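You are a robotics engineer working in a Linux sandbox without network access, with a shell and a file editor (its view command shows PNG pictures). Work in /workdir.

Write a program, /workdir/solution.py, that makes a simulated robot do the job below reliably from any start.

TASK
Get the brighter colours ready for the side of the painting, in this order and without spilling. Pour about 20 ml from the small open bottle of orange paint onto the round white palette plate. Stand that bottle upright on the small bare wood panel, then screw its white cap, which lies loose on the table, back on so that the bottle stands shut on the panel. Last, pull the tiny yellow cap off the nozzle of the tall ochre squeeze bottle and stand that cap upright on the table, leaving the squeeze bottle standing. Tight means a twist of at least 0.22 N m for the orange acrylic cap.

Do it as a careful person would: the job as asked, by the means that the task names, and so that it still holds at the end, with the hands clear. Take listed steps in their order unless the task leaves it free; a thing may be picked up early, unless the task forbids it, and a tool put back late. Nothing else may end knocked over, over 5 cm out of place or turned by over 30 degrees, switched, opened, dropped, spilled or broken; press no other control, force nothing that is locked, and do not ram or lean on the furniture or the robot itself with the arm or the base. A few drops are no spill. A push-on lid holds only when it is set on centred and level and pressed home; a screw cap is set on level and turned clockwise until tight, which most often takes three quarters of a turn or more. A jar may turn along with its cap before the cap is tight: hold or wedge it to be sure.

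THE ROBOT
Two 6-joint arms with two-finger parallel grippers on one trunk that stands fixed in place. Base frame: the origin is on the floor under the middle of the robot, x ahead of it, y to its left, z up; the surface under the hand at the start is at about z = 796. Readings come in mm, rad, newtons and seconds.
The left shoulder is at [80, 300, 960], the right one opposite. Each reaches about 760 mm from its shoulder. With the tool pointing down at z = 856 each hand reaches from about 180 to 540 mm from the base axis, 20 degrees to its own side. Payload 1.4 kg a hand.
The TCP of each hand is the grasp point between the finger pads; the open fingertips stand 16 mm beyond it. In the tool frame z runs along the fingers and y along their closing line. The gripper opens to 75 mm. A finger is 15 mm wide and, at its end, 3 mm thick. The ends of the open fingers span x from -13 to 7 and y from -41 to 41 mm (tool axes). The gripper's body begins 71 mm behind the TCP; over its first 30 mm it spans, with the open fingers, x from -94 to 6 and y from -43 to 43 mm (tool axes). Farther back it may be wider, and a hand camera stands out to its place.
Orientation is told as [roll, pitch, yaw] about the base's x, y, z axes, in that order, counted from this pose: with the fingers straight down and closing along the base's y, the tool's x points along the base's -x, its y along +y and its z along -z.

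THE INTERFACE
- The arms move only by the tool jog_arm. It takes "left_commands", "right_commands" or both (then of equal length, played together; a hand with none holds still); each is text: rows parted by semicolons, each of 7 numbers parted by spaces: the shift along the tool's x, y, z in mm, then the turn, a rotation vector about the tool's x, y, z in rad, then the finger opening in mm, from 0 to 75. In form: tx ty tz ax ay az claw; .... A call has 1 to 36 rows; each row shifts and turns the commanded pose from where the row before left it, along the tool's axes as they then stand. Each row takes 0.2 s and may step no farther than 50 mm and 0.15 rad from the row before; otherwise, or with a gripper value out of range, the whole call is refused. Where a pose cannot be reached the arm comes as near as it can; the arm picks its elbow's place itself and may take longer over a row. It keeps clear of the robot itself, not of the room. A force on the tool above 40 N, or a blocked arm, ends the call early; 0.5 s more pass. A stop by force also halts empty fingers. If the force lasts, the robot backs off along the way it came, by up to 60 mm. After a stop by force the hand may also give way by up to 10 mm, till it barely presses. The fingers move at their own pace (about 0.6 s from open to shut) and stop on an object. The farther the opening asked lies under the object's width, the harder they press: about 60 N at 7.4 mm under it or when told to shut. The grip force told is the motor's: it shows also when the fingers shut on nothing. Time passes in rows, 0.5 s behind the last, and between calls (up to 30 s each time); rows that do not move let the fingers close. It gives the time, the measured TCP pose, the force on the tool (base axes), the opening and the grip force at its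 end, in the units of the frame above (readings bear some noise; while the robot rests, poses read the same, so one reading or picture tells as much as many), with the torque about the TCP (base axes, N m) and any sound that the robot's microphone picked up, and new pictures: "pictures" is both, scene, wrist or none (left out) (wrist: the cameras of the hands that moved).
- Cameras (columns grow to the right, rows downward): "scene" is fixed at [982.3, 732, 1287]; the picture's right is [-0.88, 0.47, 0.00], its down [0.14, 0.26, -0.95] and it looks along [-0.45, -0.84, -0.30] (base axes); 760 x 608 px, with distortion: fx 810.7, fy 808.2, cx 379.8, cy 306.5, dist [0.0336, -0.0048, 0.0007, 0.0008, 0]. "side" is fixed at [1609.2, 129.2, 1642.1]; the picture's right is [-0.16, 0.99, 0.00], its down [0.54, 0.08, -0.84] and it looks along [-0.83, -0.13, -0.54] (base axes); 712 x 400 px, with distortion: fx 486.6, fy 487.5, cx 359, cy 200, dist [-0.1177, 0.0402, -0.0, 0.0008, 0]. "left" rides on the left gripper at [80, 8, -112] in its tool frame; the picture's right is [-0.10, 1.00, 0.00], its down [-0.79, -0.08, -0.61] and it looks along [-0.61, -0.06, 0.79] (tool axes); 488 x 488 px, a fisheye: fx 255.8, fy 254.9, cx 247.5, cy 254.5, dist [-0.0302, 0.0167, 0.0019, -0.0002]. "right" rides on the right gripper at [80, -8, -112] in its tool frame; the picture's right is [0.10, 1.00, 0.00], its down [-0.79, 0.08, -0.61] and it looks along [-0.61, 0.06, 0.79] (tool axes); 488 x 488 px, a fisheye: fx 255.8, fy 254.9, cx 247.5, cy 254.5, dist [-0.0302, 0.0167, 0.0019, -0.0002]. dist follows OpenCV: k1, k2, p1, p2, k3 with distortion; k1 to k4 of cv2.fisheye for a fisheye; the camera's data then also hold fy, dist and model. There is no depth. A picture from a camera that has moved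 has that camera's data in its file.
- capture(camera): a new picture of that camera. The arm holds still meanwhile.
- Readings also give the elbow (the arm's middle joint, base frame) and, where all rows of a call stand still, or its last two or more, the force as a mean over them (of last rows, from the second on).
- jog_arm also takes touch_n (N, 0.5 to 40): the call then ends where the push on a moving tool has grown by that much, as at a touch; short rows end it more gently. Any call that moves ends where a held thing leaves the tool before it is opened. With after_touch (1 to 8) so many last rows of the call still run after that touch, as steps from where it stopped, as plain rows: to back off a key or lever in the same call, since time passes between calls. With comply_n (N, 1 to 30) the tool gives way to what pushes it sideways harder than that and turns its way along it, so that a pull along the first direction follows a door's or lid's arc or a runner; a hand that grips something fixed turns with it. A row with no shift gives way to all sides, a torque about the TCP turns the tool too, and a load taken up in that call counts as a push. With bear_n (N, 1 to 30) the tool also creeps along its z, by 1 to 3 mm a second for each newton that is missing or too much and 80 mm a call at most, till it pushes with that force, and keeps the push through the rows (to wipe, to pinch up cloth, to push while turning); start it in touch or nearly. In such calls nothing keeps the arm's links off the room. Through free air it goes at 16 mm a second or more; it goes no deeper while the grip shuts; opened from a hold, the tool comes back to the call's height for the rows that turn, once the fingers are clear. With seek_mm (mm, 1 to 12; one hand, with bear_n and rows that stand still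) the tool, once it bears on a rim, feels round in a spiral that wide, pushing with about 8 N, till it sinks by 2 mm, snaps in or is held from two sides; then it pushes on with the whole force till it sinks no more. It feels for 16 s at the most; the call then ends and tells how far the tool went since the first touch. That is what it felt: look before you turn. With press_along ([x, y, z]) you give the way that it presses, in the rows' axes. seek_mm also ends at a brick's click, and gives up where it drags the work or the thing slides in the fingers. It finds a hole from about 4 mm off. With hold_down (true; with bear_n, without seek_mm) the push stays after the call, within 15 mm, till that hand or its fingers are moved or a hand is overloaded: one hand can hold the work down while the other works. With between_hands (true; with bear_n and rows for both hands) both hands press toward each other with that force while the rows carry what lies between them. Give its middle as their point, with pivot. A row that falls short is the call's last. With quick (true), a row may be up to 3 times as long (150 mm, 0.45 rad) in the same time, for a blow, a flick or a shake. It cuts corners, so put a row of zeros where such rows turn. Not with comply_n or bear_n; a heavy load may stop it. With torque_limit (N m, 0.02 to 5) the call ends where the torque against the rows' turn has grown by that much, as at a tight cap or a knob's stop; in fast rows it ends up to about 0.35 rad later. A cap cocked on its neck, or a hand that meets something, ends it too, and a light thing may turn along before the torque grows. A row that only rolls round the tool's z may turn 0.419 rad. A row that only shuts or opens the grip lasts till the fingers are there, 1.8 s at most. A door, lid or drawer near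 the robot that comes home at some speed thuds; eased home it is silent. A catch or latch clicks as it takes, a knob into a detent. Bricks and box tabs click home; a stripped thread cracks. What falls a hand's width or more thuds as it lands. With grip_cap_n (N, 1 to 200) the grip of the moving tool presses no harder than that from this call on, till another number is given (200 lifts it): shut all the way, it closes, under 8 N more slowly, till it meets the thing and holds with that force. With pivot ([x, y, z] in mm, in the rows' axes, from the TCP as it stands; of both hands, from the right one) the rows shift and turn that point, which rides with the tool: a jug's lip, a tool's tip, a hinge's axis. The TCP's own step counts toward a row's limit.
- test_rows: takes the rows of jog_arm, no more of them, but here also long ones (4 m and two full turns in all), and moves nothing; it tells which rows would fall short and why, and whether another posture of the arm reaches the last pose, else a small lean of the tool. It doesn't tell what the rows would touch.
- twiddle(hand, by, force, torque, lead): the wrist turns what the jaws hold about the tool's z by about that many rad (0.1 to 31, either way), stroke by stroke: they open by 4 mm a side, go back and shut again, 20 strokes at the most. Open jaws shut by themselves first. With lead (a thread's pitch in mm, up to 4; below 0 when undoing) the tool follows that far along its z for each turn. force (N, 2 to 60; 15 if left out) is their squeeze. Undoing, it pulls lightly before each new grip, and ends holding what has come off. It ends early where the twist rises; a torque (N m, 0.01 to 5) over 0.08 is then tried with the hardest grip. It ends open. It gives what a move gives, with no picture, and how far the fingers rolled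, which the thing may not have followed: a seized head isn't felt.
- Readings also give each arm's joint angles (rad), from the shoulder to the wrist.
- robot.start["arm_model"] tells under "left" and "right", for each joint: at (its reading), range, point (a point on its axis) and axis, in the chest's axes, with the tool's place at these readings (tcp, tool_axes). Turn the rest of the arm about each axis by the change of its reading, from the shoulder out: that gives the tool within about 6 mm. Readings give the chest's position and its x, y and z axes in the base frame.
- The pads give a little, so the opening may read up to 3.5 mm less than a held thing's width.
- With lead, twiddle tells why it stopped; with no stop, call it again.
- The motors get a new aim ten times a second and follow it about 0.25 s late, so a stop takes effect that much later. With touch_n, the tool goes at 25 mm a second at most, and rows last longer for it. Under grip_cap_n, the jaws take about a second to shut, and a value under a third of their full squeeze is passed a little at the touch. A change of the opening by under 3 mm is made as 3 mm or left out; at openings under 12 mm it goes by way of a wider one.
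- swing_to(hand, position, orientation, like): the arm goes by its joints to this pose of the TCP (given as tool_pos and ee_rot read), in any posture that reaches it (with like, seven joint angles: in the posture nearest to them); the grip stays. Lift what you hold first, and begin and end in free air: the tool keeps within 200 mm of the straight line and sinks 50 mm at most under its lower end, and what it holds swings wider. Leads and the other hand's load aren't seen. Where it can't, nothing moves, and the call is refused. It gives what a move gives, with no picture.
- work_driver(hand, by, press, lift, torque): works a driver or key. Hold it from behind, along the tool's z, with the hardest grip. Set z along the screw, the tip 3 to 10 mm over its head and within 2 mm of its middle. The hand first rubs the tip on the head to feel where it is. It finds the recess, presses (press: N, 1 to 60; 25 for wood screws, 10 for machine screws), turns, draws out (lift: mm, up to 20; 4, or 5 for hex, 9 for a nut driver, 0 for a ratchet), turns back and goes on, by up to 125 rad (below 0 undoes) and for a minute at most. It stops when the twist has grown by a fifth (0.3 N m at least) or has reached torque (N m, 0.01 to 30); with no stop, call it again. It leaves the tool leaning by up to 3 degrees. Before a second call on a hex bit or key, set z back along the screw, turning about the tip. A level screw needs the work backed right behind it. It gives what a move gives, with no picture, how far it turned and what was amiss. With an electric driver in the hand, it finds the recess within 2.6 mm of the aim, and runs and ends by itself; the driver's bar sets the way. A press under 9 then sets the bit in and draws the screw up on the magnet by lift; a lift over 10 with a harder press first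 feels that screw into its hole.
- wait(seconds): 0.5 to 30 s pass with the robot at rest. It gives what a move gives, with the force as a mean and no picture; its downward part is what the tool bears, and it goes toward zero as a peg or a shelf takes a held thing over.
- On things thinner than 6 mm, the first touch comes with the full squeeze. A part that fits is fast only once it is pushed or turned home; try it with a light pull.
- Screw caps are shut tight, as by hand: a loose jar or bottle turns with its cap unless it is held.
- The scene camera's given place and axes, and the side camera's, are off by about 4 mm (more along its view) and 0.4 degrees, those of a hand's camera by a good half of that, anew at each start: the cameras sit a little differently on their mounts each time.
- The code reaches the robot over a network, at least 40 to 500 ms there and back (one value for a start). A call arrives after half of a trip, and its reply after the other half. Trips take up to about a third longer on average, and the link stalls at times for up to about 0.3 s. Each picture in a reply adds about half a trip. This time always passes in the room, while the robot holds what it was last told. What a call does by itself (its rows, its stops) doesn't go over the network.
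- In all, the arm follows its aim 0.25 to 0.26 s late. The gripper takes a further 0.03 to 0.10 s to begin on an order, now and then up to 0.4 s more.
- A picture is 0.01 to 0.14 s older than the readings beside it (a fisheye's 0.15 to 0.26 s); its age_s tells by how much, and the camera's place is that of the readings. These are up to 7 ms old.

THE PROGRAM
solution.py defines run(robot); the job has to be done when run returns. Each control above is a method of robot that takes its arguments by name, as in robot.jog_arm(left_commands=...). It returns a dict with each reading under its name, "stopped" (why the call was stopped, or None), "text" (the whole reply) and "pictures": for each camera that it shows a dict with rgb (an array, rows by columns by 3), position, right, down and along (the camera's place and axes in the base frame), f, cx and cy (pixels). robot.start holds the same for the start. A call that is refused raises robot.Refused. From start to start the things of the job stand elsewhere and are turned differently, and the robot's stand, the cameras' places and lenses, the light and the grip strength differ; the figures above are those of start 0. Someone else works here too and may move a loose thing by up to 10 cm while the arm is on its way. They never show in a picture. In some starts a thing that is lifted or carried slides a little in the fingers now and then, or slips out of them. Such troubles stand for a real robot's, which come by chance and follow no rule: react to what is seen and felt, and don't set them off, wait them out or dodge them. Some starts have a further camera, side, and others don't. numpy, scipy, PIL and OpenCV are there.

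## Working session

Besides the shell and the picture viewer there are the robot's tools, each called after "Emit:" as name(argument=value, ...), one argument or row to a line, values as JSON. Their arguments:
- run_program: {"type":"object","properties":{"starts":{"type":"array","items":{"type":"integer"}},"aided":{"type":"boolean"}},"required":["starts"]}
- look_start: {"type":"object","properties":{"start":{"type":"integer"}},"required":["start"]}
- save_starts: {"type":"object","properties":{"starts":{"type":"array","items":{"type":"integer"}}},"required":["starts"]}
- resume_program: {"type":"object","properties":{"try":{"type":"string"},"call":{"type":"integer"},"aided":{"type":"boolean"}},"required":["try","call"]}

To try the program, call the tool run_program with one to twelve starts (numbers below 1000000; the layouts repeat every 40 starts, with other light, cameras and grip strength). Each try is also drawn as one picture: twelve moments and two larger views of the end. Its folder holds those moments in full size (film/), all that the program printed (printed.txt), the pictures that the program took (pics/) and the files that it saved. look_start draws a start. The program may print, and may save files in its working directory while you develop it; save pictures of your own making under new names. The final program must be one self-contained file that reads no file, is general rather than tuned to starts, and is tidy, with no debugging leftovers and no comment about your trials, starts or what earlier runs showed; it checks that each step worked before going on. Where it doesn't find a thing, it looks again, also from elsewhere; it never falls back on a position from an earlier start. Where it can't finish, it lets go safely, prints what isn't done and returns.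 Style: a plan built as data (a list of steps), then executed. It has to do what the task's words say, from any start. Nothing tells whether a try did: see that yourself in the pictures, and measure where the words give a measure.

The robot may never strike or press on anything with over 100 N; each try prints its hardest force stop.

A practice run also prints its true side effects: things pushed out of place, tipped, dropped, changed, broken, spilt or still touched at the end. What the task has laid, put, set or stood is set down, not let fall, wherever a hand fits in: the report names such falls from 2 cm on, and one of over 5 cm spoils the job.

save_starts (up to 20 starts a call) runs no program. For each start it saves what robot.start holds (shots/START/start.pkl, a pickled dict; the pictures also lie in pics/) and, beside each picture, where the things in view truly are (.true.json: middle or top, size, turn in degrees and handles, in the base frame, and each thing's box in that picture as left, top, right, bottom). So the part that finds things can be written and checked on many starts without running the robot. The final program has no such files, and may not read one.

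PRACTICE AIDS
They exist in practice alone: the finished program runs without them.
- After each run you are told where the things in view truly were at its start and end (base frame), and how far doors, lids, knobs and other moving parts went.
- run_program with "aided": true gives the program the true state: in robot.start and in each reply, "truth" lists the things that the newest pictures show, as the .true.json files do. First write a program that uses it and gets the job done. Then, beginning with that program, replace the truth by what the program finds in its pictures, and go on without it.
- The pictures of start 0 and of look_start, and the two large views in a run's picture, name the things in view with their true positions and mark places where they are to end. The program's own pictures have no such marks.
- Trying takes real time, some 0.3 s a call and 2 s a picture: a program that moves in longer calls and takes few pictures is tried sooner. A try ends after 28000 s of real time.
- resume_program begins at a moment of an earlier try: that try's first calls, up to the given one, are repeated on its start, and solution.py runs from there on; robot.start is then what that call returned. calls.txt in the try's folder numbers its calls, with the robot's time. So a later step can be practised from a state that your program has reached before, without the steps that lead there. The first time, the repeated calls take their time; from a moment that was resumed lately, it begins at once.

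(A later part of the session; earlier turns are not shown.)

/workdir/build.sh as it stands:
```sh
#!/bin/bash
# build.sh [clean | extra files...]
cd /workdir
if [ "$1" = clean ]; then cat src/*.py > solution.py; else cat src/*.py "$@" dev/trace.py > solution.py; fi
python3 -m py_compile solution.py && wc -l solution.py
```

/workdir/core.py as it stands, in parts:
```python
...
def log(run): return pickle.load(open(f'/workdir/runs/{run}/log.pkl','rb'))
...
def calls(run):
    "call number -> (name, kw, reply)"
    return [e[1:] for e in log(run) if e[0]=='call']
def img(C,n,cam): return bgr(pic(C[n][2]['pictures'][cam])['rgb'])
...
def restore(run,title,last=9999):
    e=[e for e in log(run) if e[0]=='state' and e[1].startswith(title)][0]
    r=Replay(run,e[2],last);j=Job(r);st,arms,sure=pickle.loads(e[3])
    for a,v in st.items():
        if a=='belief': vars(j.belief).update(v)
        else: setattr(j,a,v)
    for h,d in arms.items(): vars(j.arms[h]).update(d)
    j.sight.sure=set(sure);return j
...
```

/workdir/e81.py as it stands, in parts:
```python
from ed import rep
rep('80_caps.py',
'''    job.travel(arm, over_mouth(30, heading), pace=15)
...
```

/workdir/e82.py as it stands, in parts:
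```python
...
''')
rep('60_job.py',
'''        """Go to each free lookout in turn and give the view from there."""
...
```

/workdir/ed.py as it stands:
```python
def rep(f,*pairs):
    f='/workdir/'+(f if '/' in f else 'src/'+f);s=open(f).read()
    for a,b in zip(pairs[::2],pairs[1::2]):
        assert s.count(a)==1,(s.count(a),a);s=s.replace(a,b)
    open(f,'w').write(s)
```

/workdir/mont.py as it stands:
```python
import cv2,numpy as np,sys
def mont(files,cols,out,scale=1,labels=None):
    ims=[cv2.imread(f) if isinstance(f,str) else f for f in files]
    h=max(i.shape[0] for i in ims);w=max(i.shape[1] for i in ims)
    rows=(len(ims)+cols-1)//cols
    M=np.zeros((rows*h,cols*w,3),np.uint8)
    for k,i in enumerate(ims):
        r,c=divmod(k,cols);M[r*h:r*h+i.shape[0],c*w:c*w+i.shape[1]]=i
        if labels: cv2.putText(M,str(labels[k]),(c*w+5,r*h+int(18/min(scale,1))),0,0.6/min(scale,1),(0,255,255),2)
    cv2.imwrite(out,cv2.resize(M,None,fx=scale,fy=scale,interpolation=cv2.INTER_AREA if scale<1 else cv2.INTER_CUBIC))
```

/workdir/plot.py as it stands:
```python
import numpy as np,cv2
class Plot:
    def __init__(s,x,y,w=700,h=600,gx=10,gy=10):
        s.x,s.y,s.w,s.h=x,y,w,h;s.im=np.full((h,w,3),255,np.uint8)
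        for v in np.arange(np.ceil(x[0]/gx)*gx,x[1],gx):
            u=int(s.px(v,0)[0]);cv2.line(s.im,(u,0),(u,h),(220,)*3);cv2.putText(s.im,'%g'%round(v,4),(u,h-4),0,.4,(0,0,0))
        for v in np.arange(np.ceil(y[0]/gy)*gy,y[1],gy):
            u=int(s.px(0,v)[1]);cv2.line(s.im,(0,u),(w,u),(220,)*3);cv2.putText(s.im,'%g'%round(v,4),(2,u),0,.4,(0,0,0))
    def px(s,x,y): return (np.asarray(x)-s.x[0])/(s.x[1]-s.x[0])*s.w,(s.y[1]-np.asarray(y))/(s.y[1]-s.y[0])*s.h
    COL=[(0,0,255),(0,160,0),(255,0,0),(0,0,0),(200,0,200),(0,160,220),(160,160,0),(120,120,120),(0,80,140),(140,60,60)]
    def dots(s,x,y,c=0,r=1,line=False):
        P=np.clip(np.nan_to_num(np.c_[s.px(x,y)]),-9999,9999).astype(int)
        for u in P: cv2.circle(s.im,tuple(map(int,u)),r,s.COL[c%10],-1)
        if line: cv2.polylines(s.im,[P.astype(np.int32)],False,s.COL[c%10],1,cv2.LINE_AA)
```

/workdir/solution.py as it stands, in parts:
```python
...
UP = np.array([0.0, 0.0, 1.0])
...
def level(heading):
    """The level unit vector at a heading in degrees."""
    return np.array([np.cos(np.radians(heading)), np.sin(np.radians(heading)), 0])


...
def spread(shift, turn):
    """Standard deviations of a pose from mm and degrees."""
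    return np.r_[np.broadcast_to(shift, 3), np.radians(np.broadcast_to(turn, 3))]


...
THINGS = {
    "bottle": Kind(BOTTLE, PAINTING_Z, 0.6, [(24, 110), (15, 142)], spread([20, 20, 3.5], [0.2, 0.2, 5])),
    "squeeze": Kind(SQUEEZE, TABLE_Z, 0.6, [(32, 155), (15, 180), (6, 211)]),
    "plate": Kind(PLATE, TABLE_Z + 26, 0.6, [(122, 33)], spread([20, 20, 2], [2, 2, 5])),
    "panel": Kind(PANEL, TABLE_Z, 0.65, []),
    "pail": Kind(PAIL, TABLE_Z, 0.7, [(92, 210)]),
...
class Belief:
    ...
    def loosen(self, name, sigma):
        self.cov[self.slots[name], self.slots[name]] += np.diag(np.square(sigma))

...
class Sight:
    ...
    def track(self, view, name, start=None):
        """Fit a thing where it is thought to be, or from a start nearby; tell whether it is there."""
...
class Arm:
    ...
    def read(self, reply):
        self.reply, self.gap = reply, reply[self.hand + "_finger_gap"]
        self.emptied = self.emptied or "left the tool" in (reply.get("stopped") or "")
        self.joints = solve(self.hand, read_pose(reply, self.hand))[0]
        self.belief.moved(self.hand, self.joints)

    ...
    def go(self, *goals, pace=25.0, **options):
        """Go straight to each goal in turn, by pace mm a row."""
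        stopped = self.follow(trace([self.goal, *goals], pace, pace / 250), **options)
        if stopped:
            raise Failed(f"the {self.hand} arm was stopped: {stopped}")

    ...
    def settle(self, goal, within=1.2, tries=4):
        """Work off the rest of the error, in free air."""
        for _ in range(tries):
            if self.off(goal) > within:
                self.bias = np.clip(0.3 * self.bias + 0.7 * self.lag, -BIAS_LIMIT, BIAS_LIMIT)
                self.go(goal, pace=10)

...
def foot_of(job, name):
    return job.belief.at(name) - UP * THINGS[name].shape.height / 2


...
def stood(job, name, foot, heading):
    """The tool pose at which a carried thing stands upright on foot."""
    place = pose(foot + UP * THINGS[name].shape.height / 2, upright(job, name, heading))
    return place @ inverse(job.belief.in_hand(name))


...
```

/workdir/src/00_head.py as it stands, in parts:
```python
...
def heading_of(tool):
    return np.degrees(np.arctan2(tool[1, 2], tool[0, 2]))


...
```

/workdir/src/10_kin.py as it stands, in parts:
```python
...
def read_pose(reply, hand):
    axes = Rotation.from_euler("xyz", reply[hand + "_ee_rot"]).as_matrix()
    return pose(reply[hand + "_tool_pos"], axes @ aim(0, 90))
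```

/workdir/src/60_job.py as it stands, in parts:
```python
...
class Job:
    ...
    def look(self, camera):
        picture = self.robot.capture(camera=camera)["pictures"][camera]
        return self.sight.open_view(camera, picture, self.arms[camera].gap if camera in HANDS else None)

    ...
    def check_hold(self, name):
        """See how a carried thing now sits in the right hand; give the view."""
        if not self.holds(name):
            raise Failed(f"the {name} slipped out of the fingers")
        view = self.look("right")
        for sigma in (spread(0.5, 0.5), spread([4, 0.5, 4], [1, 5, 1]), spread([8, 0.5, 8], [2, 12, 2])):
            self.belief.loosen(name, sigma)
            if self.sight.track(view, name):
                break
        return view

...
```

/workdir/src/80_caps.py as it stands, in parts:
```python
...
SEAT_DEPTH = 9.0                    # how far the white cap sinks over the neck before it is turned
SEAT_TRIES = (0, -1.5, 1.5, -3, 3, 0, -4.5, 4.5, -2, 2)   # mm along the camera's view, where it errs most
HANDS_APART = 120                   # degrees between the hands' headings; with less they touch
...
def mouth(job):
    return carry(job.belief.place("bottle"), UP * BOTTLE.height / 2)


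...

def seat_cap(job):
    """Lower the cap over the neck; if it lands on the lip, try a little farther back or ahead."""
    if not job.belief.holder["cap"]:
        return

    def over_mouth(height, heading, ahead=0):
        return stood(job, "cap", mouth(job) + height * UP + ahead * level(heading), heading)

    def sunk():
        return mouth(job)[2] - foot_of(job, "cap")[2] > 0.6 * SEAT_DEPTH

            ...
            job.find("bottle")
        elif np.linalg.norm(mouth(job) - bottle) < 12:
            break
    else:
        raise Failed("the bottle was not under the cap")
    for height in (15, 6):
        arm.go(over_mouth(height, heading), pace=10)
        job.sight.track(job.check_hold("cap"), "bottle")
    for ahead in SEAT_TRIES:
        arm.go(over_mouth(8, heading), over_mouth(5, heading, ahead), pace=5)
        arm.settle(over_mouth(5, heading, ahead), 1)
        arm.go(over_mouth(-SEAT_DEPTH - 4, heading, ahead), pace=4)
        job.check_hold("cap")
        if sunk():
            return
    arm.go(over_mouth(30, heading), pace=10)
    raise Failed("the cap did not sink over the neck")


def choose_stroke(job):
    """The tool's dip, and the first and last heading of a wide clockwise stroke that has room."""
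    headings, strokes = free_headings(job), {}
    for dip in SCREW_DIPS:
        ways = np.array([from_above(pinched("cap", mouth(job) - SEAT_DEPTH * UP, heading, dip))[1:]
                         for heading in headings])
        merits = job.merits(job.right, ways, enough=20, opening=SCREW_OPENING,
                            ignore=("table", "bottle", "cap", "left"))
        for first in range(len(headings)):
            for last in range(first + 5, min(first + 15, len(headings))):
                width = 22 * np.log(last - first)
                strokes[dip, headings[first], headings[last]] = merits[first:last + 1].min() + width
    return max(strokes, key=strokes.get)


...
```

View /workdir/v/a.png

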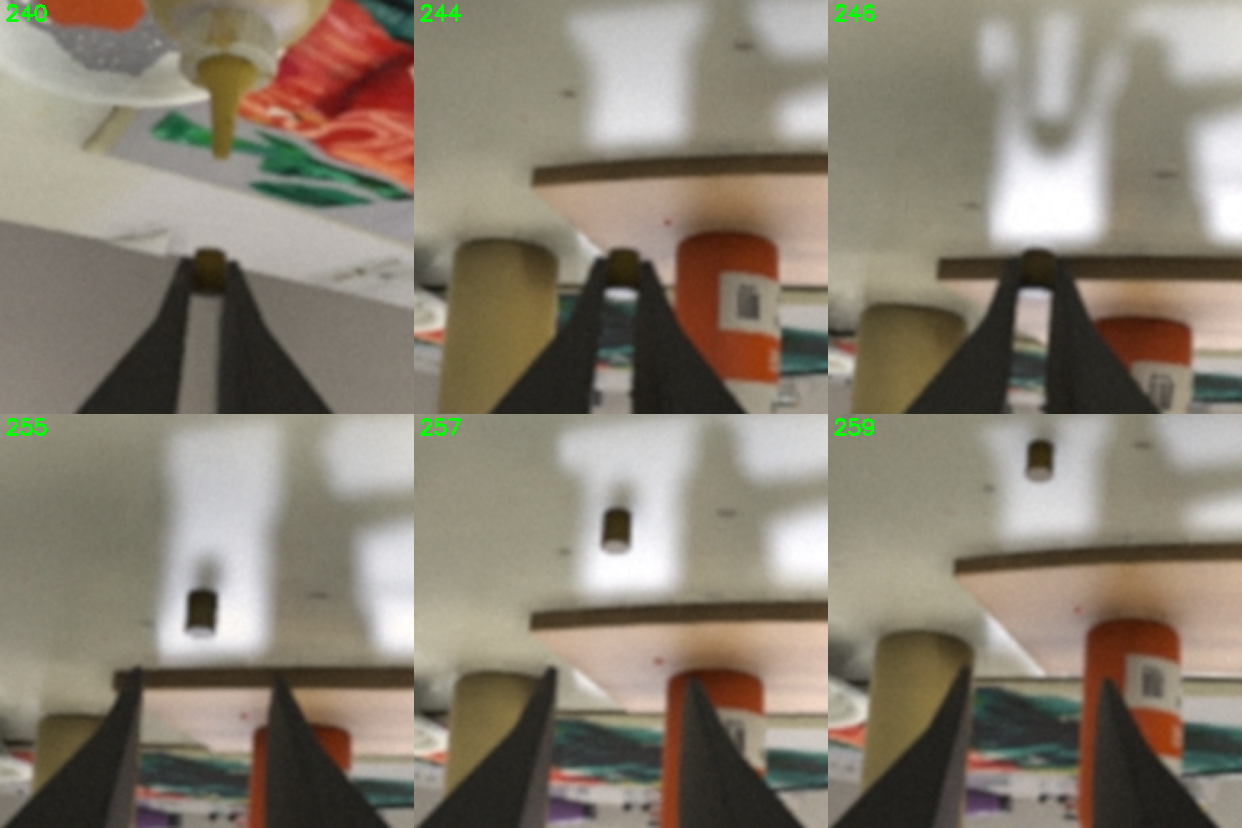

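```bash
cd /workdir && awk '/^== take the white/,/^== screw/' runs/034_start425/trace.txt | grep -v "room share\|right right" | cut -c1-190 | sed 's/cmd-q[^g]*gap/gap/; s/F \[.*\] M \[[^]]*\]//' | head -90
```

```text
== take the white cap call 81
   fuse #82 right cap share 0.90 n 76 [ 6.9 -4.  -1.9 -0.5 -1.1 -0.2] 
   fuse #83 scene bottle share 1.00 n 73 [-8.7 -0.4 -3.7  0.7 -0.1 -0. ] 
   fuse #83 scene squeeze share 0.95 n 138 [-9.5  0.8 -4.3  0.4  1.6  0.1] 
   route [[439.0, -348.0, 884.0]]
 #84 r t 142.1 tcp [ 439.5 -347.   889. ] gap 44.8    off [-1.  -1.1 -4.9  0.5 -0.7  0.1]
   fuse #85 right cap share 0.82 n 69 [-4.   2.5 -2.7  1.1  1.  -0.3] 
 #86 r t 144.4 tcp [ 443.6 -323.7  845. ] gap 44.8    off [ 1.   1.8 -1.9  0.  -0.2 -0.2]
   fuse #87 right cap share 0.99 n 83 [ 0.1  3.8 -0.9  1.3  0.2 -0.1] 
 #88 r t 146.3 tcp [ 445.7 -316.3  821.8] gap 44.8    off [ 0.9  2.3 -2.8  0.2  0.1 -0.1]
   fuse #89 right cap share 0.95 n 80 [-0.2  0.5 -0.1  1.1 -0.2 -0. ] 
 #90 r t 148.2 tcp [ 446.8 -314.9  820.4] gap 44.8    off [-0.2  1.  -1.3  0.2  0.1  0. ]
 #91 r t 149.8 tcp [ 446.  -313.3  817.5] gap 44.8    off [ 0.6 -0.6  1.5  0.  -0.2 -0. ]
 #92 r t 151.3 tcp [ 446.2 -313.3  817.8] gap 44.8    off [ 0.4 -0.7  1.3  0.  -0.1  0.1]
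 #93 r t 152.8 tcp [ 445.9 -313.3  818. ] gap 44.8    off [ 0.7 -0.7  1.1  0.  -0.1  0.1]
   fuse #94 right cap share 0.98 n 82 [ 0.2  0.9 -0.4  0.5 -0.4 -0.1] 
 #95 r t 154.9 tcp [ 445.1 -314.3  818.4] gap 28.6  {'grip_cap_n': 30} 
   put cap [ 448.4 -307.6  807.6] ('right',)
 #96 r t 156.6 tcp [ 444.9 -313.4  847.5] gap 28.6    off [ 1.6 -0.6  1.6 -0.1 -0.5 -0. ]
   fuse #97 right cap share 0.98 n 52 [-2.4 -0.8  0.6 -0.3  0.4  0. ] 
-- err  | 29s l[ 0.1  0.2  0.2  0.5  0.3 -1.2] r[-0.7 -0.3  0.3  0.5  2.4  1.8]
== set the white cap on the neck call 97
   fuse #98 scene bottle share 1.00 n 73 [-8.4 -0.7 -3.4  0.8  0.2 -0. ] 
   fuse #98 scene squeeze share 0.96 n 140 [-10.5   0.9  -4.6   0.4   1.9   0.1] 
   route [[460.0, -232.0, 999.0], [440.0, -186.0, 991.0]]
 #99 r t 162.2 tcp [ 437.9 -186.3  992.7] gap 28.6    off [ 1.7  0.8 -1.8  0.2 -0.4 -0.2]
   fuse #100 right cap share 1.00 n 50 [-0.2 -4.6  1.6  1.  -0.7 -0. ] 
   fuse #100 right bottle share 0.86 n 108 [-0.5 -2.7  2.6  0.3  0.5 -0. ] 
 #101 r t 164.1 tcp [ 439.3 -185.7  978.3] gap 28.6    off [ 0.3  0.9 -2.8  0.2 -0.1 -0.1]
   fuse #102 right cap share 1.00 n 51 [-0.9 -4.   1.4  0.9 -0.2 -0. ] 
   fuse #102 right bottle share 0.85 n 106 [-0.8 -4.   3.   1.5  0.1 -0. ] 
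 #103 r t 166.1 tcp [ 440.8 -185.4  969.1] gap 28.6    off [-0.7  1.1 -2.8  0.   0.1 -0.1]
   fuse #104 right cap share 1.00 n 51 [-0.4 -3.7  1.3  0.5 -0.1  0. ] 
   fuse #104 right bottle share 0.89 n 109 [ 0.1 -1.  -1.2  1.9 -0.1 -0. ] 
 #105 r t 168.1 tcp [ 440.6 -184.5  967.7] gap 28.6    off [-0.4  0.8 -2.7 -0.1  0.1  0. ]
 #106 r t 169.6 tcp [ 439.1 -184.2  963.1] gap 28.6    off [ 1.   0.5  1.9  0.2 -0.2 -0.1]
 #107 r t 171.1 tcp [ 440.2 -184.6  964.7] gap 28.6    off [-0.1  0.9  0.3 -0.  -0.1 -0.1]
 #108 r t 173.0 tcp [ 441.5 -182.4  960.2] gap 28.6    off [ -1.4  -1.3 -13.2  -0.9   0.8  -0. ]
   fuse #109 right cap share 0.96 n 49 [-0.3 -1.4  0.5 -0.1 -0.3 -0. ] 
 #110 r t 175.5 tcp [ 439.7 -184.3  969.6] gap 28.6    off [ 0.3 -0.7 -4.7 -0.6  0.1 -0. ]
 #111 r t 177.1 tcp [ 440.5 -185.5  966.2] gap 28.6    off [-0.5  0.5 -1.3  0.   0.4  0. ]
 #112 r t 178.6 tcp [ 440.3 -185.6  963.2] gap 28.6    off [-0.3  0.6  1.7  0.1 -0.1  0.1]
 #113 r t 180.1 tcp [ 439.  -185.1  963.3] gap 28.6    off [ 1.   0.1  1.6  0.1 -0.5 -0.1]
 #114 r t 181.6 tcp [ 440.3 -185.   963.5] gap 28.6    off [-0.3  0.1  1.4  0.1 -0.1  0. ]
 #115 r t 183.5 tcp [ 440.8 -183.3  960.1] gap 28.6    off [ -0.8  -1.6 -13.2  -0.9   0.9  -0. ]
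   fuse #116 right cap share 0.94 n 48 [-0.1 -1.1  0.  -0.1 -0.3 -0. ] 
 #117 r t 186.1 tcp [ 440.  -182.   969.8] gap 28.6    off [ 0.5  0.3 -4.7 -0.3  0.4  0.1]
 #118 r t 187.6 tcp [ 439.7 -181.2  962. ] gap 28.6    off [ 0.8 -0.5  3.   0.1 -0.3  0. ]
 #119 r t 189.1 tcp [ 440.5 -182.9  964.2] gap 28.6    off [-0.1  1.2  0.8  0.2 -0.3 -0. ]
 #120 r t 190.6 tcp [ 440.8 -182.   964.9] gap 28.6    off [-0.3  0.2  0.2  0.  -0.  -0.1]
 #121 r t 192.5 tcp [ 440.4 -181.1  960.2] gap 28.6    off [  0.   -0.7 -13.2  -1.1   0.5   0.1]
   fuse #122 right cap share 0.92 n 46 [ 0.4 -0.8  0.1 -0.  -0.2 -0. ] 
 #123 r t 195.1 tcp [ 439.2 -184.6  967.2] gap 28.6    off [ 0.1 -1.4 -2.1 -0.6  0.  -0.1]
 #124 r t 196.6 tcp [ 439.  -187.5  965.2] gap 28.6    off [ 0.2  1.5 -0.2  0.1 -0.   0.1]
 #125 r t 198.1 tcp [ 439.1 -186.6  965.1] gap 28.6    off [ 0.1  0.6 -0.1  0.1 -0.  -0. ]
 #126 r t 200.0 tcp [ 440.3 -184.7  959.8] gap 28.6    off [ -1.   -1.3 -12.7  -1.3   0.7  -0.2]
   fuse #127 right cap share 0.92 n 47 [-0.3 -1.6  0.5 -0.3  0.6  0. ] 
 #128 r t 202.6 tcp [ 440.4 -179.9  968.1] gap 28.6    off [ 0.1  0.  -3.2 -0.6  0.1 -0.5]
 #129 r t 204.1 tcp [ 440.3 -180.2  965. ] gap 28.6    off [ 0.1  0.3 -0.1  0.2 -0.1  0.3]
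 #130 r t 206.0 tcp [ 441.2 -179.6  960.1] gap 28.6    off [ -0.8  -0.3 -13.2  -0.6   0.6   0.5]
   fuse #131 right cap share 0.90 n 46 [-0.1  0.   0.1 -0.3  0.1  0. ] 
 #132 r t 208.5 tcp [ 439.5 -182.1  965.2] gap 28.6    off [ 0.5 -0.7 -0.4 -0.4  0.1  0.2]
 #133 r t 210.5 tcp [ 439.9 -181.2  960. ] gap 28.6    off [  0.1  -1.6 -13.2  -1.2   0.7   0.2]
   fuse #134 right cap share 0.96 n 50 [ 0.   0.3 -0.  -0.1 -0.3 -0. ] 
 #135 r t 213.2 tcp [ 439.6 -186.1  971.3] gap 28.6    off [-0.3 -1.3 -6.4 -0.7  0.7 -0.1]
 #136 r t 214.7 tcp [ 438.6 -189.3  962.4] gap 28.6    off [ 0.7  2.   2.5  0.2 -0.2  0.2]
 #137 r t 216.2 tcp [ 440.2 -188.1  963.8] gap 28.6    off [-0.9  0.7  1.   0.2 -0.4 -0. ]
 #138 r t 217.8 tcp [ 439.7 -187.5  962.8] gap 28.6    off [-0.4  0.1  2.   0.2 -0.2 -0.2]
 #139 r t 219.3 tcp [ 439.1 -188.   962.8] gap 28.6    off [ 0.2  0.6  2.1  0.  -0.   0.2]
 #140 r t 221.2 tcp [ 439.9 -185.9  959.4] gap 28.6    off [ -0.6  -1.5 -12.6  -1.6   0.7   0.2]
   fuse #141 right cap share 0.94 n 48 [-0.4 -1.2  0.6 -0.   0.4  0. ] 
 #142 r t 223.9 tcp [ 439.7 -177.8  964.8] gap 28.6    off [ 1.3 -0.5 -0.1 -0.3 -0.1  0. ]
 #143 r t 225.4 tcp [ 441.1 -177.8  966. ] gap 28.6    off [-0.1 -0.5 -1.3 -0.2 -0.1 -0.1]
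 #144 r t 227.0 tcp [ 441.2 -178.1  965.7] gap 28.6    off [-0.2 -0.2 -1.  -0.2 -0.   0.1]
 #145 r t 228.5 tcp [ 440.8 -178.3  964.1] gap 28.6    off [ 0.2 -0.   0.6  0.1 -0.1  0. ]
 #146 r t 230.4 tcp [ 441.4 -177.5  960.3] gap 28.6    off [ -0.4  -0.9 -13.6  -0.5   1.    0.3]
   fuse #147 right cap share 0.90 n 45 [ 0.4  0.3 -0.4 -0.5  0.2 -0. ] 
 #148 r t 232.9 tcp [ 440.  -185.1  966.6] gap 28.6    off [-0.4  0.3 -1.8 -0.   0.2  0.2]
 #149 r t 234.5 tcp [ 438.6 -185.2  966.3] gap 28.6    off [ 1.   0.4 -1.5  0.1  0.  -0.2]
 #150 r t 236.0 tcp [ 439.4 -184.8  965.5] gap 28.6    off [ 0.2  0.  -0.7 -0.   0.1  0.1]
 #151 r t 237.9 tcp [ 440.7 -185.3  950.9] gap 28.6    off [-1.1  0.5 -4.  -0.1 -0.1  0.2]
   fuse #152 right cap share 0.98 n 50 [ 0.2  0.4 -0.3  0.4 -0.1 -0. ] 
-- err  | 114s l[ 0.1  0.2  0.1  0.4  0.3 -1.3] r[-0.7 -0.3  0.4  0.4  2.4  1.9]
== screw the white cap tight call 152
```

```bash
cd /workdir && cat > t81.py <<'E'
from core import *
import sys
run=sys.argv[1];C=calls(run);ims=[]
ns=[n for n in range(int(sys.argv[2]),int(sys.argv[3])+1) if 'right' in C[n][2].get('pictures',{})]
for n in ns[-12:]:
    im=img(C,n,'right')[130:250,190:310];im=cv2.resize(im,None,fx=2.6,fy=2.6,interpolation=cv2.INTER_CUBIC)
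    cv2.putText(im,str(n),(5,20),0,.7,(0,255,0),2);ims.append(im)
ims+=[0*ims[0]]*(12-len(ims))
cv2.imwrite('v/a.png',np.vstack([np.hstack(ims[i:i+4]) for i in (0,4,8)]))
E
python3 t81.py 034_start425 100 152
```

```text
(no output)
```

View /workdir/v/a.png

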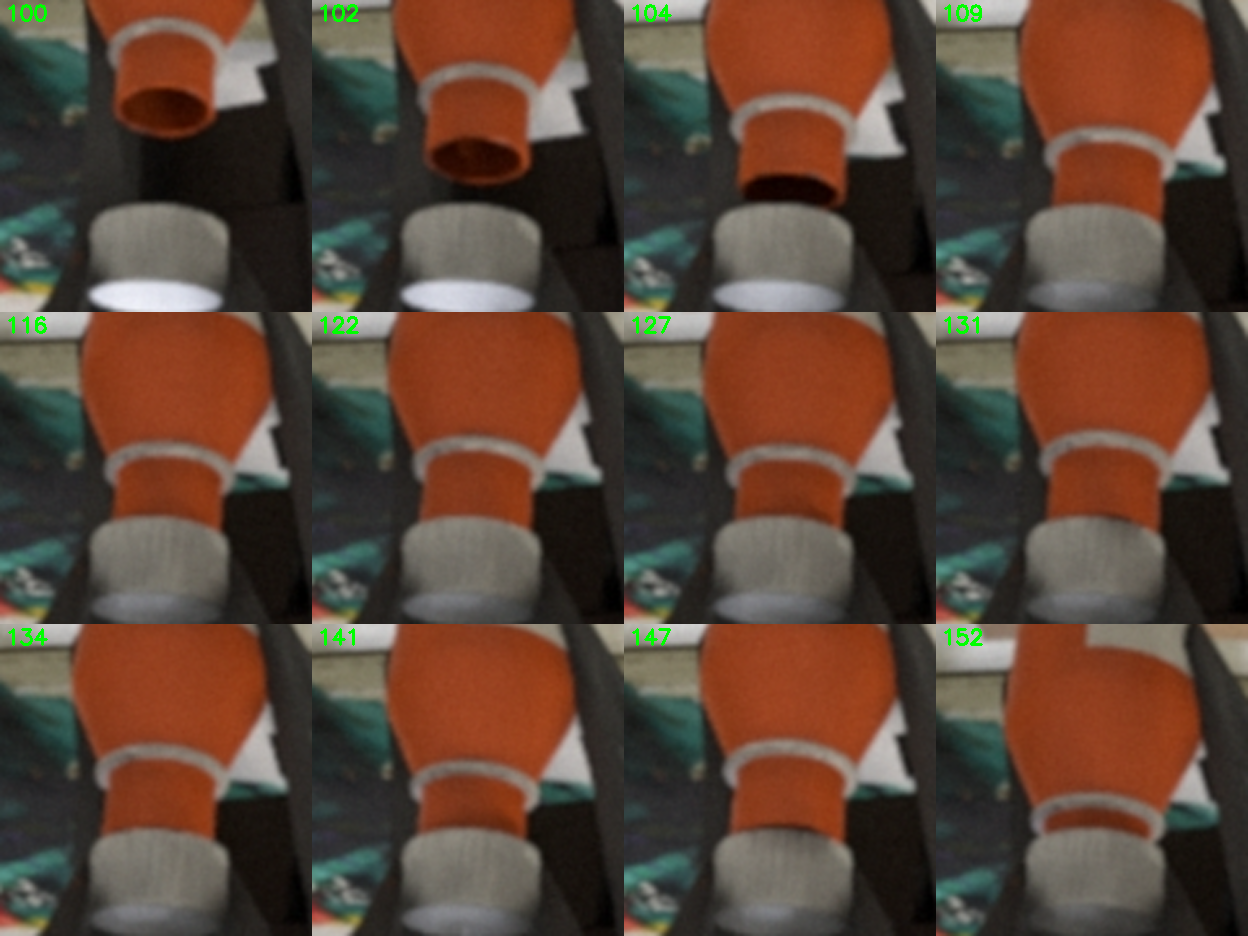

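```bash
cd /workdir && for s in 424 422; do echo $s; awk '/^== screw/,/^== let go/' runs/034_start$s/trace.txt | grep "torque_limit\|fuse.*cap\|FAIL" | cut -c1-230 | sed 's/cmd-q[^g]*gap/gap/; s/F \[.*\] M/M/; s/the commanded pose.*//' | cut -c1-150| head -30; done; cat > t82.py <<'E'
from core import *
import sys,re
run=sys.argv[1];L=log(run);C=calls(run)
a=[e[2] for e in L if e[0]=='state' and e[1].startswith('screw')][0];b=[e[2] for e in L if e[0]=='state' and e[1].startswith('let go')][0]
o=[]
for n in range(a+1,b+1):
    k,kw,r=C[n]
    if k=='jog_arm': o.append('%d:h%.0f g%.0f M%.2f%s'%(n,heading_of(read_pose(r,'right')),r['right_finger_gap'],r['right_wrist_torque'][2],' S' if r['stopped'] else ''))
print(' | '.join(o))
E
python3 t82.py 034_start424
```

```text
424
   fuse #107 right cap share 0.93 n 78 [ 0.2 -1.3  1.  -0.4  1.2  0. ] 
 #110 r t 166.8 tcp [ 551.8 -202.6  956.4] gap 28.4 M [-0.12, 0.11, 0.06] {'torque_limit': 0.35} 
   fuse #113 right cap share 0.93 n 78 [ 0.6 -3.1  1.  -0.9  1.4  0. ] 
 #117 r t 179.1 tcp [ 552.  -203.3  952.7] gap 28.4 M [-0.17, 0.28, 0.04] {'torque_limit': 0.35} 
   fuse #120 right cap share 0.92 n 77 [ 0.  -2.1  0.8 -0.4  0.7  0. ] 
 #123 r t 190.0 tcp [ 552.1 -202.7  953.6] gap 28.4 M [-0.07, 0.23, 0.07] {'torque_limit': 0.35} 
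   fuse #126 right cap share 0.89 n 75 [-0.1 -1.1  0.2 -0.5  1.1  0. ] 
 #129 r t 200.9 tcp [ 551.9 -203.4  957. ] gap 28.2 M [-0.06, 0.18, 0.09] {'torque_limit': 0.35} 
   fuse #132 right cap share 0.96 n 81 [ 0.7 -0.2 -0.4  0.   1.2 -0. ] 
 #137 r t 214.7 tcp [ 551.4 -204.   950.6] gap 28.4 M [-0.13, -0.06, 0.05] {'torque_limit': 0.35} 
   fuse #140 right cap share 1.00 n 84 [ 0.6  0.3 -0.7  0.2  0.8 -0. ] 
 #144 r t 227.0 tcp [ 550.9 -204.   952.8] gap 28.4 M [-0.09, 0.11, 0.07] {'torque_limit': 0.35} 
   fuse #147 right cap share 0.99 n 83 [ 0.5  0.2 -0.5 -0.4  0.6  0. ] 
 #151 r t 239.4 tcp [ 551.4 -203.9  952.6] gap 28.4 M [-0.14, 0.08, 0.03] {'torque_limit': 0.35} 
   fuse #154 right cap share 1.00 n 84 [-0.5 -0.7 -0.3 -0.2  0.6  0. ] 
 #159 r t 253.2 tcp [ 552.2 -203.2  958. ] gap 28.4 M [-0.1, 0.18, 0.07] {'torque_limit': 0.35} 
   fuse #162 right cap share 0.99 n 83 [ 0.2 -0.3 -0.5 -0.5  0.9  0. ] 
 #167 r t 266.9 tcp [ 550.6 -204.4  953.8] gap 28.4 M [-0.05, 0.13, 0.1] {'torque_limit': 0.35} 
   fuse #170 right cap share 0.98 n 82 [-0.   0.4 -0.8  0.2  1.1 -0. ] 
 #175 r t 280.8 tcp [ 551.4 -204.3  951. ] gap 28.6 M [-0.11, 0.16, 0.05] {'torque_limit': 0.35} 
   fuse #178 right cap share 0.96 n 81 [-0.1  0.2 -1.1 -0.1  1.  -0. ] 
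 #183 r t 296.1 tcp [ 550.8 -204.4  951.7] gap 28.6 M [-0.08, 0.16, 0.31] {'torque_limit': 0.35} 
   fuse #186 right cap share 1.00 n 84 [-0.6 -0.5 -0.6 -0.5  1.1  0. ] 
 #191 r t 310.0 tcp [ 548.8 -204.2  951.9] gap 28.4 M [0.09, 0.04, 0.02] {'torque_limit': 0.35} stopped in row 10 (right hand): the torque grew by the
   fuse #194 right cap share 0.92 n 66 [-2.5  2.4 -1.7  0.7 -0.8 -0. ] 
422
   fuse #122 right cap share 0.98 n 82 [ 0.8 -0.3  0.2 -0.4  0.1 -0. ] 
 #125 r t 187.6 tcp [ 501.9 -226.7  952.7] gap 28.5 M [-0.13, 0.15, 0.11] {'torque_limit': 0.35} 
   fuse #128 right cap share 1.00 n 84 [ 0.6 -0.3  0.2 -0.4 -0.8 -0. ] 
 #131 r t 199.8 tcp [ 502.2 -227.1  952.7] gap 28.3 M [-0.14, 0.1, 0.08] {'torque_limit': 0.35} 
   fuse #134 right cap share 0.99 n 83 [ 0.6 -0.4  0.1  0.1 -1.1  0. ] 
 #137 r t 212.0 tcp [ 502.8 -227.   952.5] gap 28.1 M [-0.16, 0.01, 0.12] {'torque_limit': 0.35} 
   fuse #140 right cap share 0.99 n 83 [ 0.9  0.3 -0.5  0.2  0.3  0. ] 
 #144 r t 225.7 tcp [ 502.5 -226.8  950.3] gap 28.5 M [-0.07, 0.21, 0.13] {'torque_limit': 0.35} 
   fuse #147 right cap share 0.99 n 83 [ 1.   0.1 -0.2 -0.  -0.7  0. ] 
 #150 r t 237.9 tcp [ 503.1 -227.   952.4] gap 28.3 M [-0.1, 0.04, 0.1] {'torque_limit': 0.35} 
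   fuse #153 right cap share 0.99 n 83 [ 1.7  1.  -1.   0.3  0.4  0. ] 
 #157 r t 251.6 tcp [ 503.3 -226.7  951.8] gap 28.1 M [-0.13, 0.15, 0.11] {'torque_limit': 0.35} 
   fuse #160 right cap share 0.99 n 83 [ 1.4  0.1 -0.1  0.2  0.1  0. ] 
 #163 r t 263.9 tcp [ 504.2 -226.7  952.1] gap 28.3 M [-0.07, 0.01, 0.08] {'torque_limit': 0.35} 
   fuse #166 right cap share 0.97 n 74 [ 0.9 -0.3 -0.6  0.2 -0.2  0. ] 
 #171 r t 283.1 tcp [ 503.3 -226.3  948.3] gap 28.5 M [-0.02, 0.21, 0.44] {'torque_limit': 0.35} 
   fuse #174 right cap share 0.97 n 72 [-0.1  1.8 -1.7  0.4  1.1  0. ] 
 #179 r t 295.8 tcp [ 504.1 -228.4  948.6] gap 28.3 M [0.16, 0.05, -0.08] {'torque_limit': 0.35} stopped in row 5 (right hand): the torque grew by the
   fuse #182 right cap share 0.99 n 72 [-2.8  1.2 -0.3  0.1  0.2 -0. ] 
104:h67 g42 M0.01 | 105:h66 g42 M0.06 | 106:h66 g42 M-0.05 | 108:h66 g28 M-0.01 | 109:h64 g28 M0.07 | 110:h44 g28 M0.06 | 111:h44 g42 M0.06 | 112:h66 g42 M-0.04 | 114:h66 g42 M-0.01 | 115:h67 g28 M0.02 | 116:h64 g28 M0.08 | 117:h45 g28 M0.04 | 118:h44 g42 M0.02 | 119:h67 g42 M-0.02 | 121:h67 g28 M-0.08 | 122:h65 g28 M0.09 | 123:h46 g28 M0.07 | 124:h45 g42 M0.02 | 125:h67 g42 M-0.07 | 127:h67 g28 M-0.02 | 128:h64 g28 M0.08 | 129:h45 g28 M0.09 | 130:h45 g42 M0.05 | 131:h66 g42 M-0.02 | 133:h67 g42 M-0.04 | 134:h67 g42 M-0.01 | 135:h67 g28 M0.02 | 136:h65 g28 M0.06 | 137:h45 g28 M0.05 | 138:h45 g42 M0.01 | 139:h66 g42 M-0.06 | 141:h66 g42 M-0.02 | 142:h67 g28 M0.00 | 143:h65 g28 M0.07 | 144:h45 g28 M0.07 | 145:h45 g42 M0.05 | 146:h66 g42 M-0.05 | 148:h67 g42 M-0.05 | 149:h68 g28 M-0.06 | 150:h65 g28 M0.07 | 151:h46 g28 M0.03 | 152:h45 g42 M0.02 | 153:h66 g42 M-0.03 | 155:h68 g42 M-0.02 | 156:h66 g42 M0.03 | 157:h67 g28 M-0.04 | 158:h64 g28 M0.04 | 159:h45 g28 M0.07 | 160:h44 g42 M0.01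 | 161:h65 g42 M-0.06 | 163:h68 g42 M-0.06 | 164:h67 g42 M-0.02 | 165:h68 g28 M-0.01 | 166:h65 g28 M0.05 | 167:h45 g28 M0.10 | 168:h44 g42 M-0.01 | 169:h66 g42 M-0.03 | 171:h68 g42 M-0.03 | 172:h67 g42 M-0.05 | 173:h68 g29 M0.04 | 174:h65 g29 M0.08 | 175:h45 g29 M0.05 | 176:h44 g42 M-0.05 | 177:h65 g42 M-0.05 | 179:h67 g42 M-0.03 | 180:h67 g42 M0.02 | 181:h68 g29 M-0.01 | 182:h65 g29 M0.11 | 183:h46 g29 M0.31 | 184:h46 g42 M0.08 | 185:h66 g42 M-0.02 | 187:h67 g42 M-0.01 | 188:h67 g42 M0.05 | 189:h67 g28 M-0.03 | 190:h65 g28 M0.32 | 191:h53 g28 M0.02 S | 192:h53 g42 M0.09 | 193:h66 g42 M-0.06 | 195:h66 g42 M-0.02 | 196:h65 g42 M0.02 | 197:h66 g42 M0.02 | 198:h66 g42 M0.00 | 199:h66 g28 M0.05 | 200:h65 g28 M0.38 | 201:h64 g28 M0.64 | 202:h63 g42 M0.07 | 203:h58 g42 M-0.04
```

```bash
cd /workdir && python3 - <<'E'
from ed import rep
rep('60_job.py','''        view = self.look("right")
        for sigma in (spread(0.5, 0.5), spread([4, 0.5, 4], [1, 5, 1]), spread([8, 0.5, 8], [2, 12, 2])):
            self.belief.loosen(name, sigma)
''','''        view = self.look("right")
        play = min(THINGS[name].shape.radius / 15, 1)      # a tiny thing that is still held has not slid far
        for sigma in (spread(0.5, 0.5), spread([4, 0.5, 4], [1, 5, 1]), spread([8, 0.5, 8], [2, 12, 2])):
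            self.belief.loosen(name, play * sigma)
''')
rep('80_caps.py','''    """Lower the cap over the neck; if it lands on the lip, try a little farther back or ahead."""''',
'''    """Lower the cap over the neck.

    If it lands on the lip, make up for the miss that shows sideways, and try farther back or ahead.
    """''',
'''    def over_mouth(height, heading, ahead=0):
        return stood(job, "cap", mouth(job) + height * UP + ahead * level(heading), heading)
''','''    def over_mouth(height, heading, ahead=0, aside=0):
        offset = ahead * level(heading) + aside * level(heading + 90)
        return stood(job, "cap", mouth(job) + height * UP + offset, heading)
''','''    for ahead in SEAT_TRIES:
        arm.go(over_mouth(8, heading), over_mouth(5, heading, ahead), pace=5)
        arm.settle(over_mouth(5, heading, ahead), 1)
        arm.go(over_mouth(-SEAT_DEPTH - 4, heading, ahead), pace=4)
        job.check_hold("cap")
        if sunk():
            return
''','''    aside = 0
    for ahead in SEAT_TRIES:
        arm.go(over_mouth(8, heading), over_mouth(5, heading, ahead, aside), pace=5)
        arm.settle(over_mouth(5, heading, ahead, aside), 1)
        arm.go(over_mouth(-SEAT_DEPTH - 4, heading, ahead, aside), pace=4)
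        view = job.check_hold("cap")
        if sunk():
            return
        job.belief.loosen("bottle", spread([1, 1, 0], 0.2))
        job.sight.track(view, "bottle")
        aside = np.clip(aside + 0.4 * (mouth(job) - foot_of(job, "cap")) @ level(heading + 90), -1.5, 1.5)
''')
E
cat > t83.py <<'E'
from core import *
import sys,re
# replay the seat step; at each tap report the lateral miss seen
for run in sys.argv[1:]:
    j=restore(run,'set the white');out=[]
    ch=j.check_hold
    def check(name):
        v=ch(name)
        if foot_of(j,'cap')[2]-mouth(j)[2]<2.5:
            import copy as cp
            st,cv_=j.belief.state.copy(),j.belief.cov.copy();h=heading_of(j.right.tool)
            d0=mouth(j)-foot_of(j,'cap')
            j.belief.loosen("bottle", spread([1, 1, 0], 0.2));ok=j.sight.track(cp.copy(v),'bottle')
            d=mouth(j)-foot_of(j,'cap');out.append('(%s s%.1f>%.1f a%.1f>%.1f z%.1f)'%('' if ok else 'X',d0@level(h+90),d@level(h+90),d0@level(h),d@level(h),d[2]))
            j.belief.state[:]=st;j.belief.cov[:]=cv_
        return v
    j.check_hold=check
    try: OLD(j)
    except (Stop,Failed) as e: out.append(repr(e))
    print(run[-3:],' '.join(out))
E
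python3 - <<'E'
import re
s=open('/workdir/runs/034_start425/solution.py').read()
old=s[s.index('def seat_cap'):s.index('def choose_stroke')].replace('def seat_cap','def OLD')
t=open('/workdir/t83.py').read().replace('import sys,re\n','import sys,re\n'+old)
open('/workdir/t83.py','w').write(t)
E
timeout 500 python3 t83.py 034_start425 034_start432 034_start430 034_start419 034_start420 034_start422 034_start423 034_start424 032_start408 032_start417 032_start414 032_start409
```

```text
425 ( s1.2>1.6 a-1.4>-1.3 z-0.0) ( s0.7>1.0 a-0.2>0.1 z0.3) ( s0.2>0.7 a-2.2>-1.6 z0.1) ( s0.9>0.7 a1.6>1.8 z0.4) ( s0.7>0.9 a-3.6>-3.1 z-0.1) ( s-0.3>-1.1 a-1.9>-2.1 z-0.4) ( s0.4>-0.3 a2.9>3.6 z0.5) ( s0.5>-0.1 a-5.6>-5.0 z-0.3) ( s1.2>-0.0 a2.2>1.8 z9.2)
432 ( s1.3>0.6 a-2.2>-3.1 z0.0) ( s0.6>-0.7 a0.8>-0.3 z0.4) ( s0.3>-0.6 a-3.4>-3.6 z0.5) ( s1.5>-0.4 a2.3>0.5 z9.7)
430 ( s1.1>0.3 a-1.6>-1.9 z0.4) ( s1.0>0.2 a0.7>0.5 z9.5)
419 ( s0.9>0.6 a-0.7>-2.5 z0.7) ( s0.9>0.0 a2.3>0.1 z9.7)
420 ( s-0.2>-0.1 a-0.3>-1.7 z10.8)
422 ( s-0.1>-0.2 a-0.3>-0.6 z10.0)
423 ( s0.9>0.4 a-0.0>-0.7 z10.4)
424 ( s-0.4>-0.3 a-0.9>-1.0 z10.0)
408 ( s0.7>1.3 a-0.8>-1.4 z0.8) ( s1.3>2.0 a0.7>0.4 z0.9) ( s0.3>0.9 a-2.5>-2.9 z0.6) ( s0.7>1.1 a1.7>1.2 z0.8) ( s0.0>0.7 a-3.7>-4.3 z0.2) ( s-0.7>0.1 a-0.2>-0.8 z10.1)
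417 ( s0.2>-0.4 a-0.9>-1.5 z1.4) ( s0.3>-1.2 a-0.4>-1.5 z1.4) ( s-0.1>-2.0 a-2.8>-3.5 z1.3) ( s1.7>-0.4 a0.1>-1.3 z7.9)
414 ( s0.2>0.7 a-0.8>-1.0 z1.7) ( s1.0>1.4 a1.2>0.8 z1.7) ( s-0.2>-0.1 a-2.0>-2.6 z11.0)
409 ( s1.3>1.4 a-0.9>-1.2 z0.8) ( s0.9>0.3 a1.4>0.1 z10.0)
```

```bash
cd /workdir && python3 - <<'E'
from ed import rep
rep('80_caps.py','SEAT_TRIES = (0, -1.5, 1.5, -3, 3, 0, -4.5, 4.5, -2, 2)   # mm along the camera\'s view, where it errs most','SEAT_TRIES = (-0.8, -2.2, 0.8, -0.8, -3.7, 2.3, -1.5, 0, -5, 4)    # mm along the view, where it errs most')
E
./build.sh
```

```text
1955 solution.py
```

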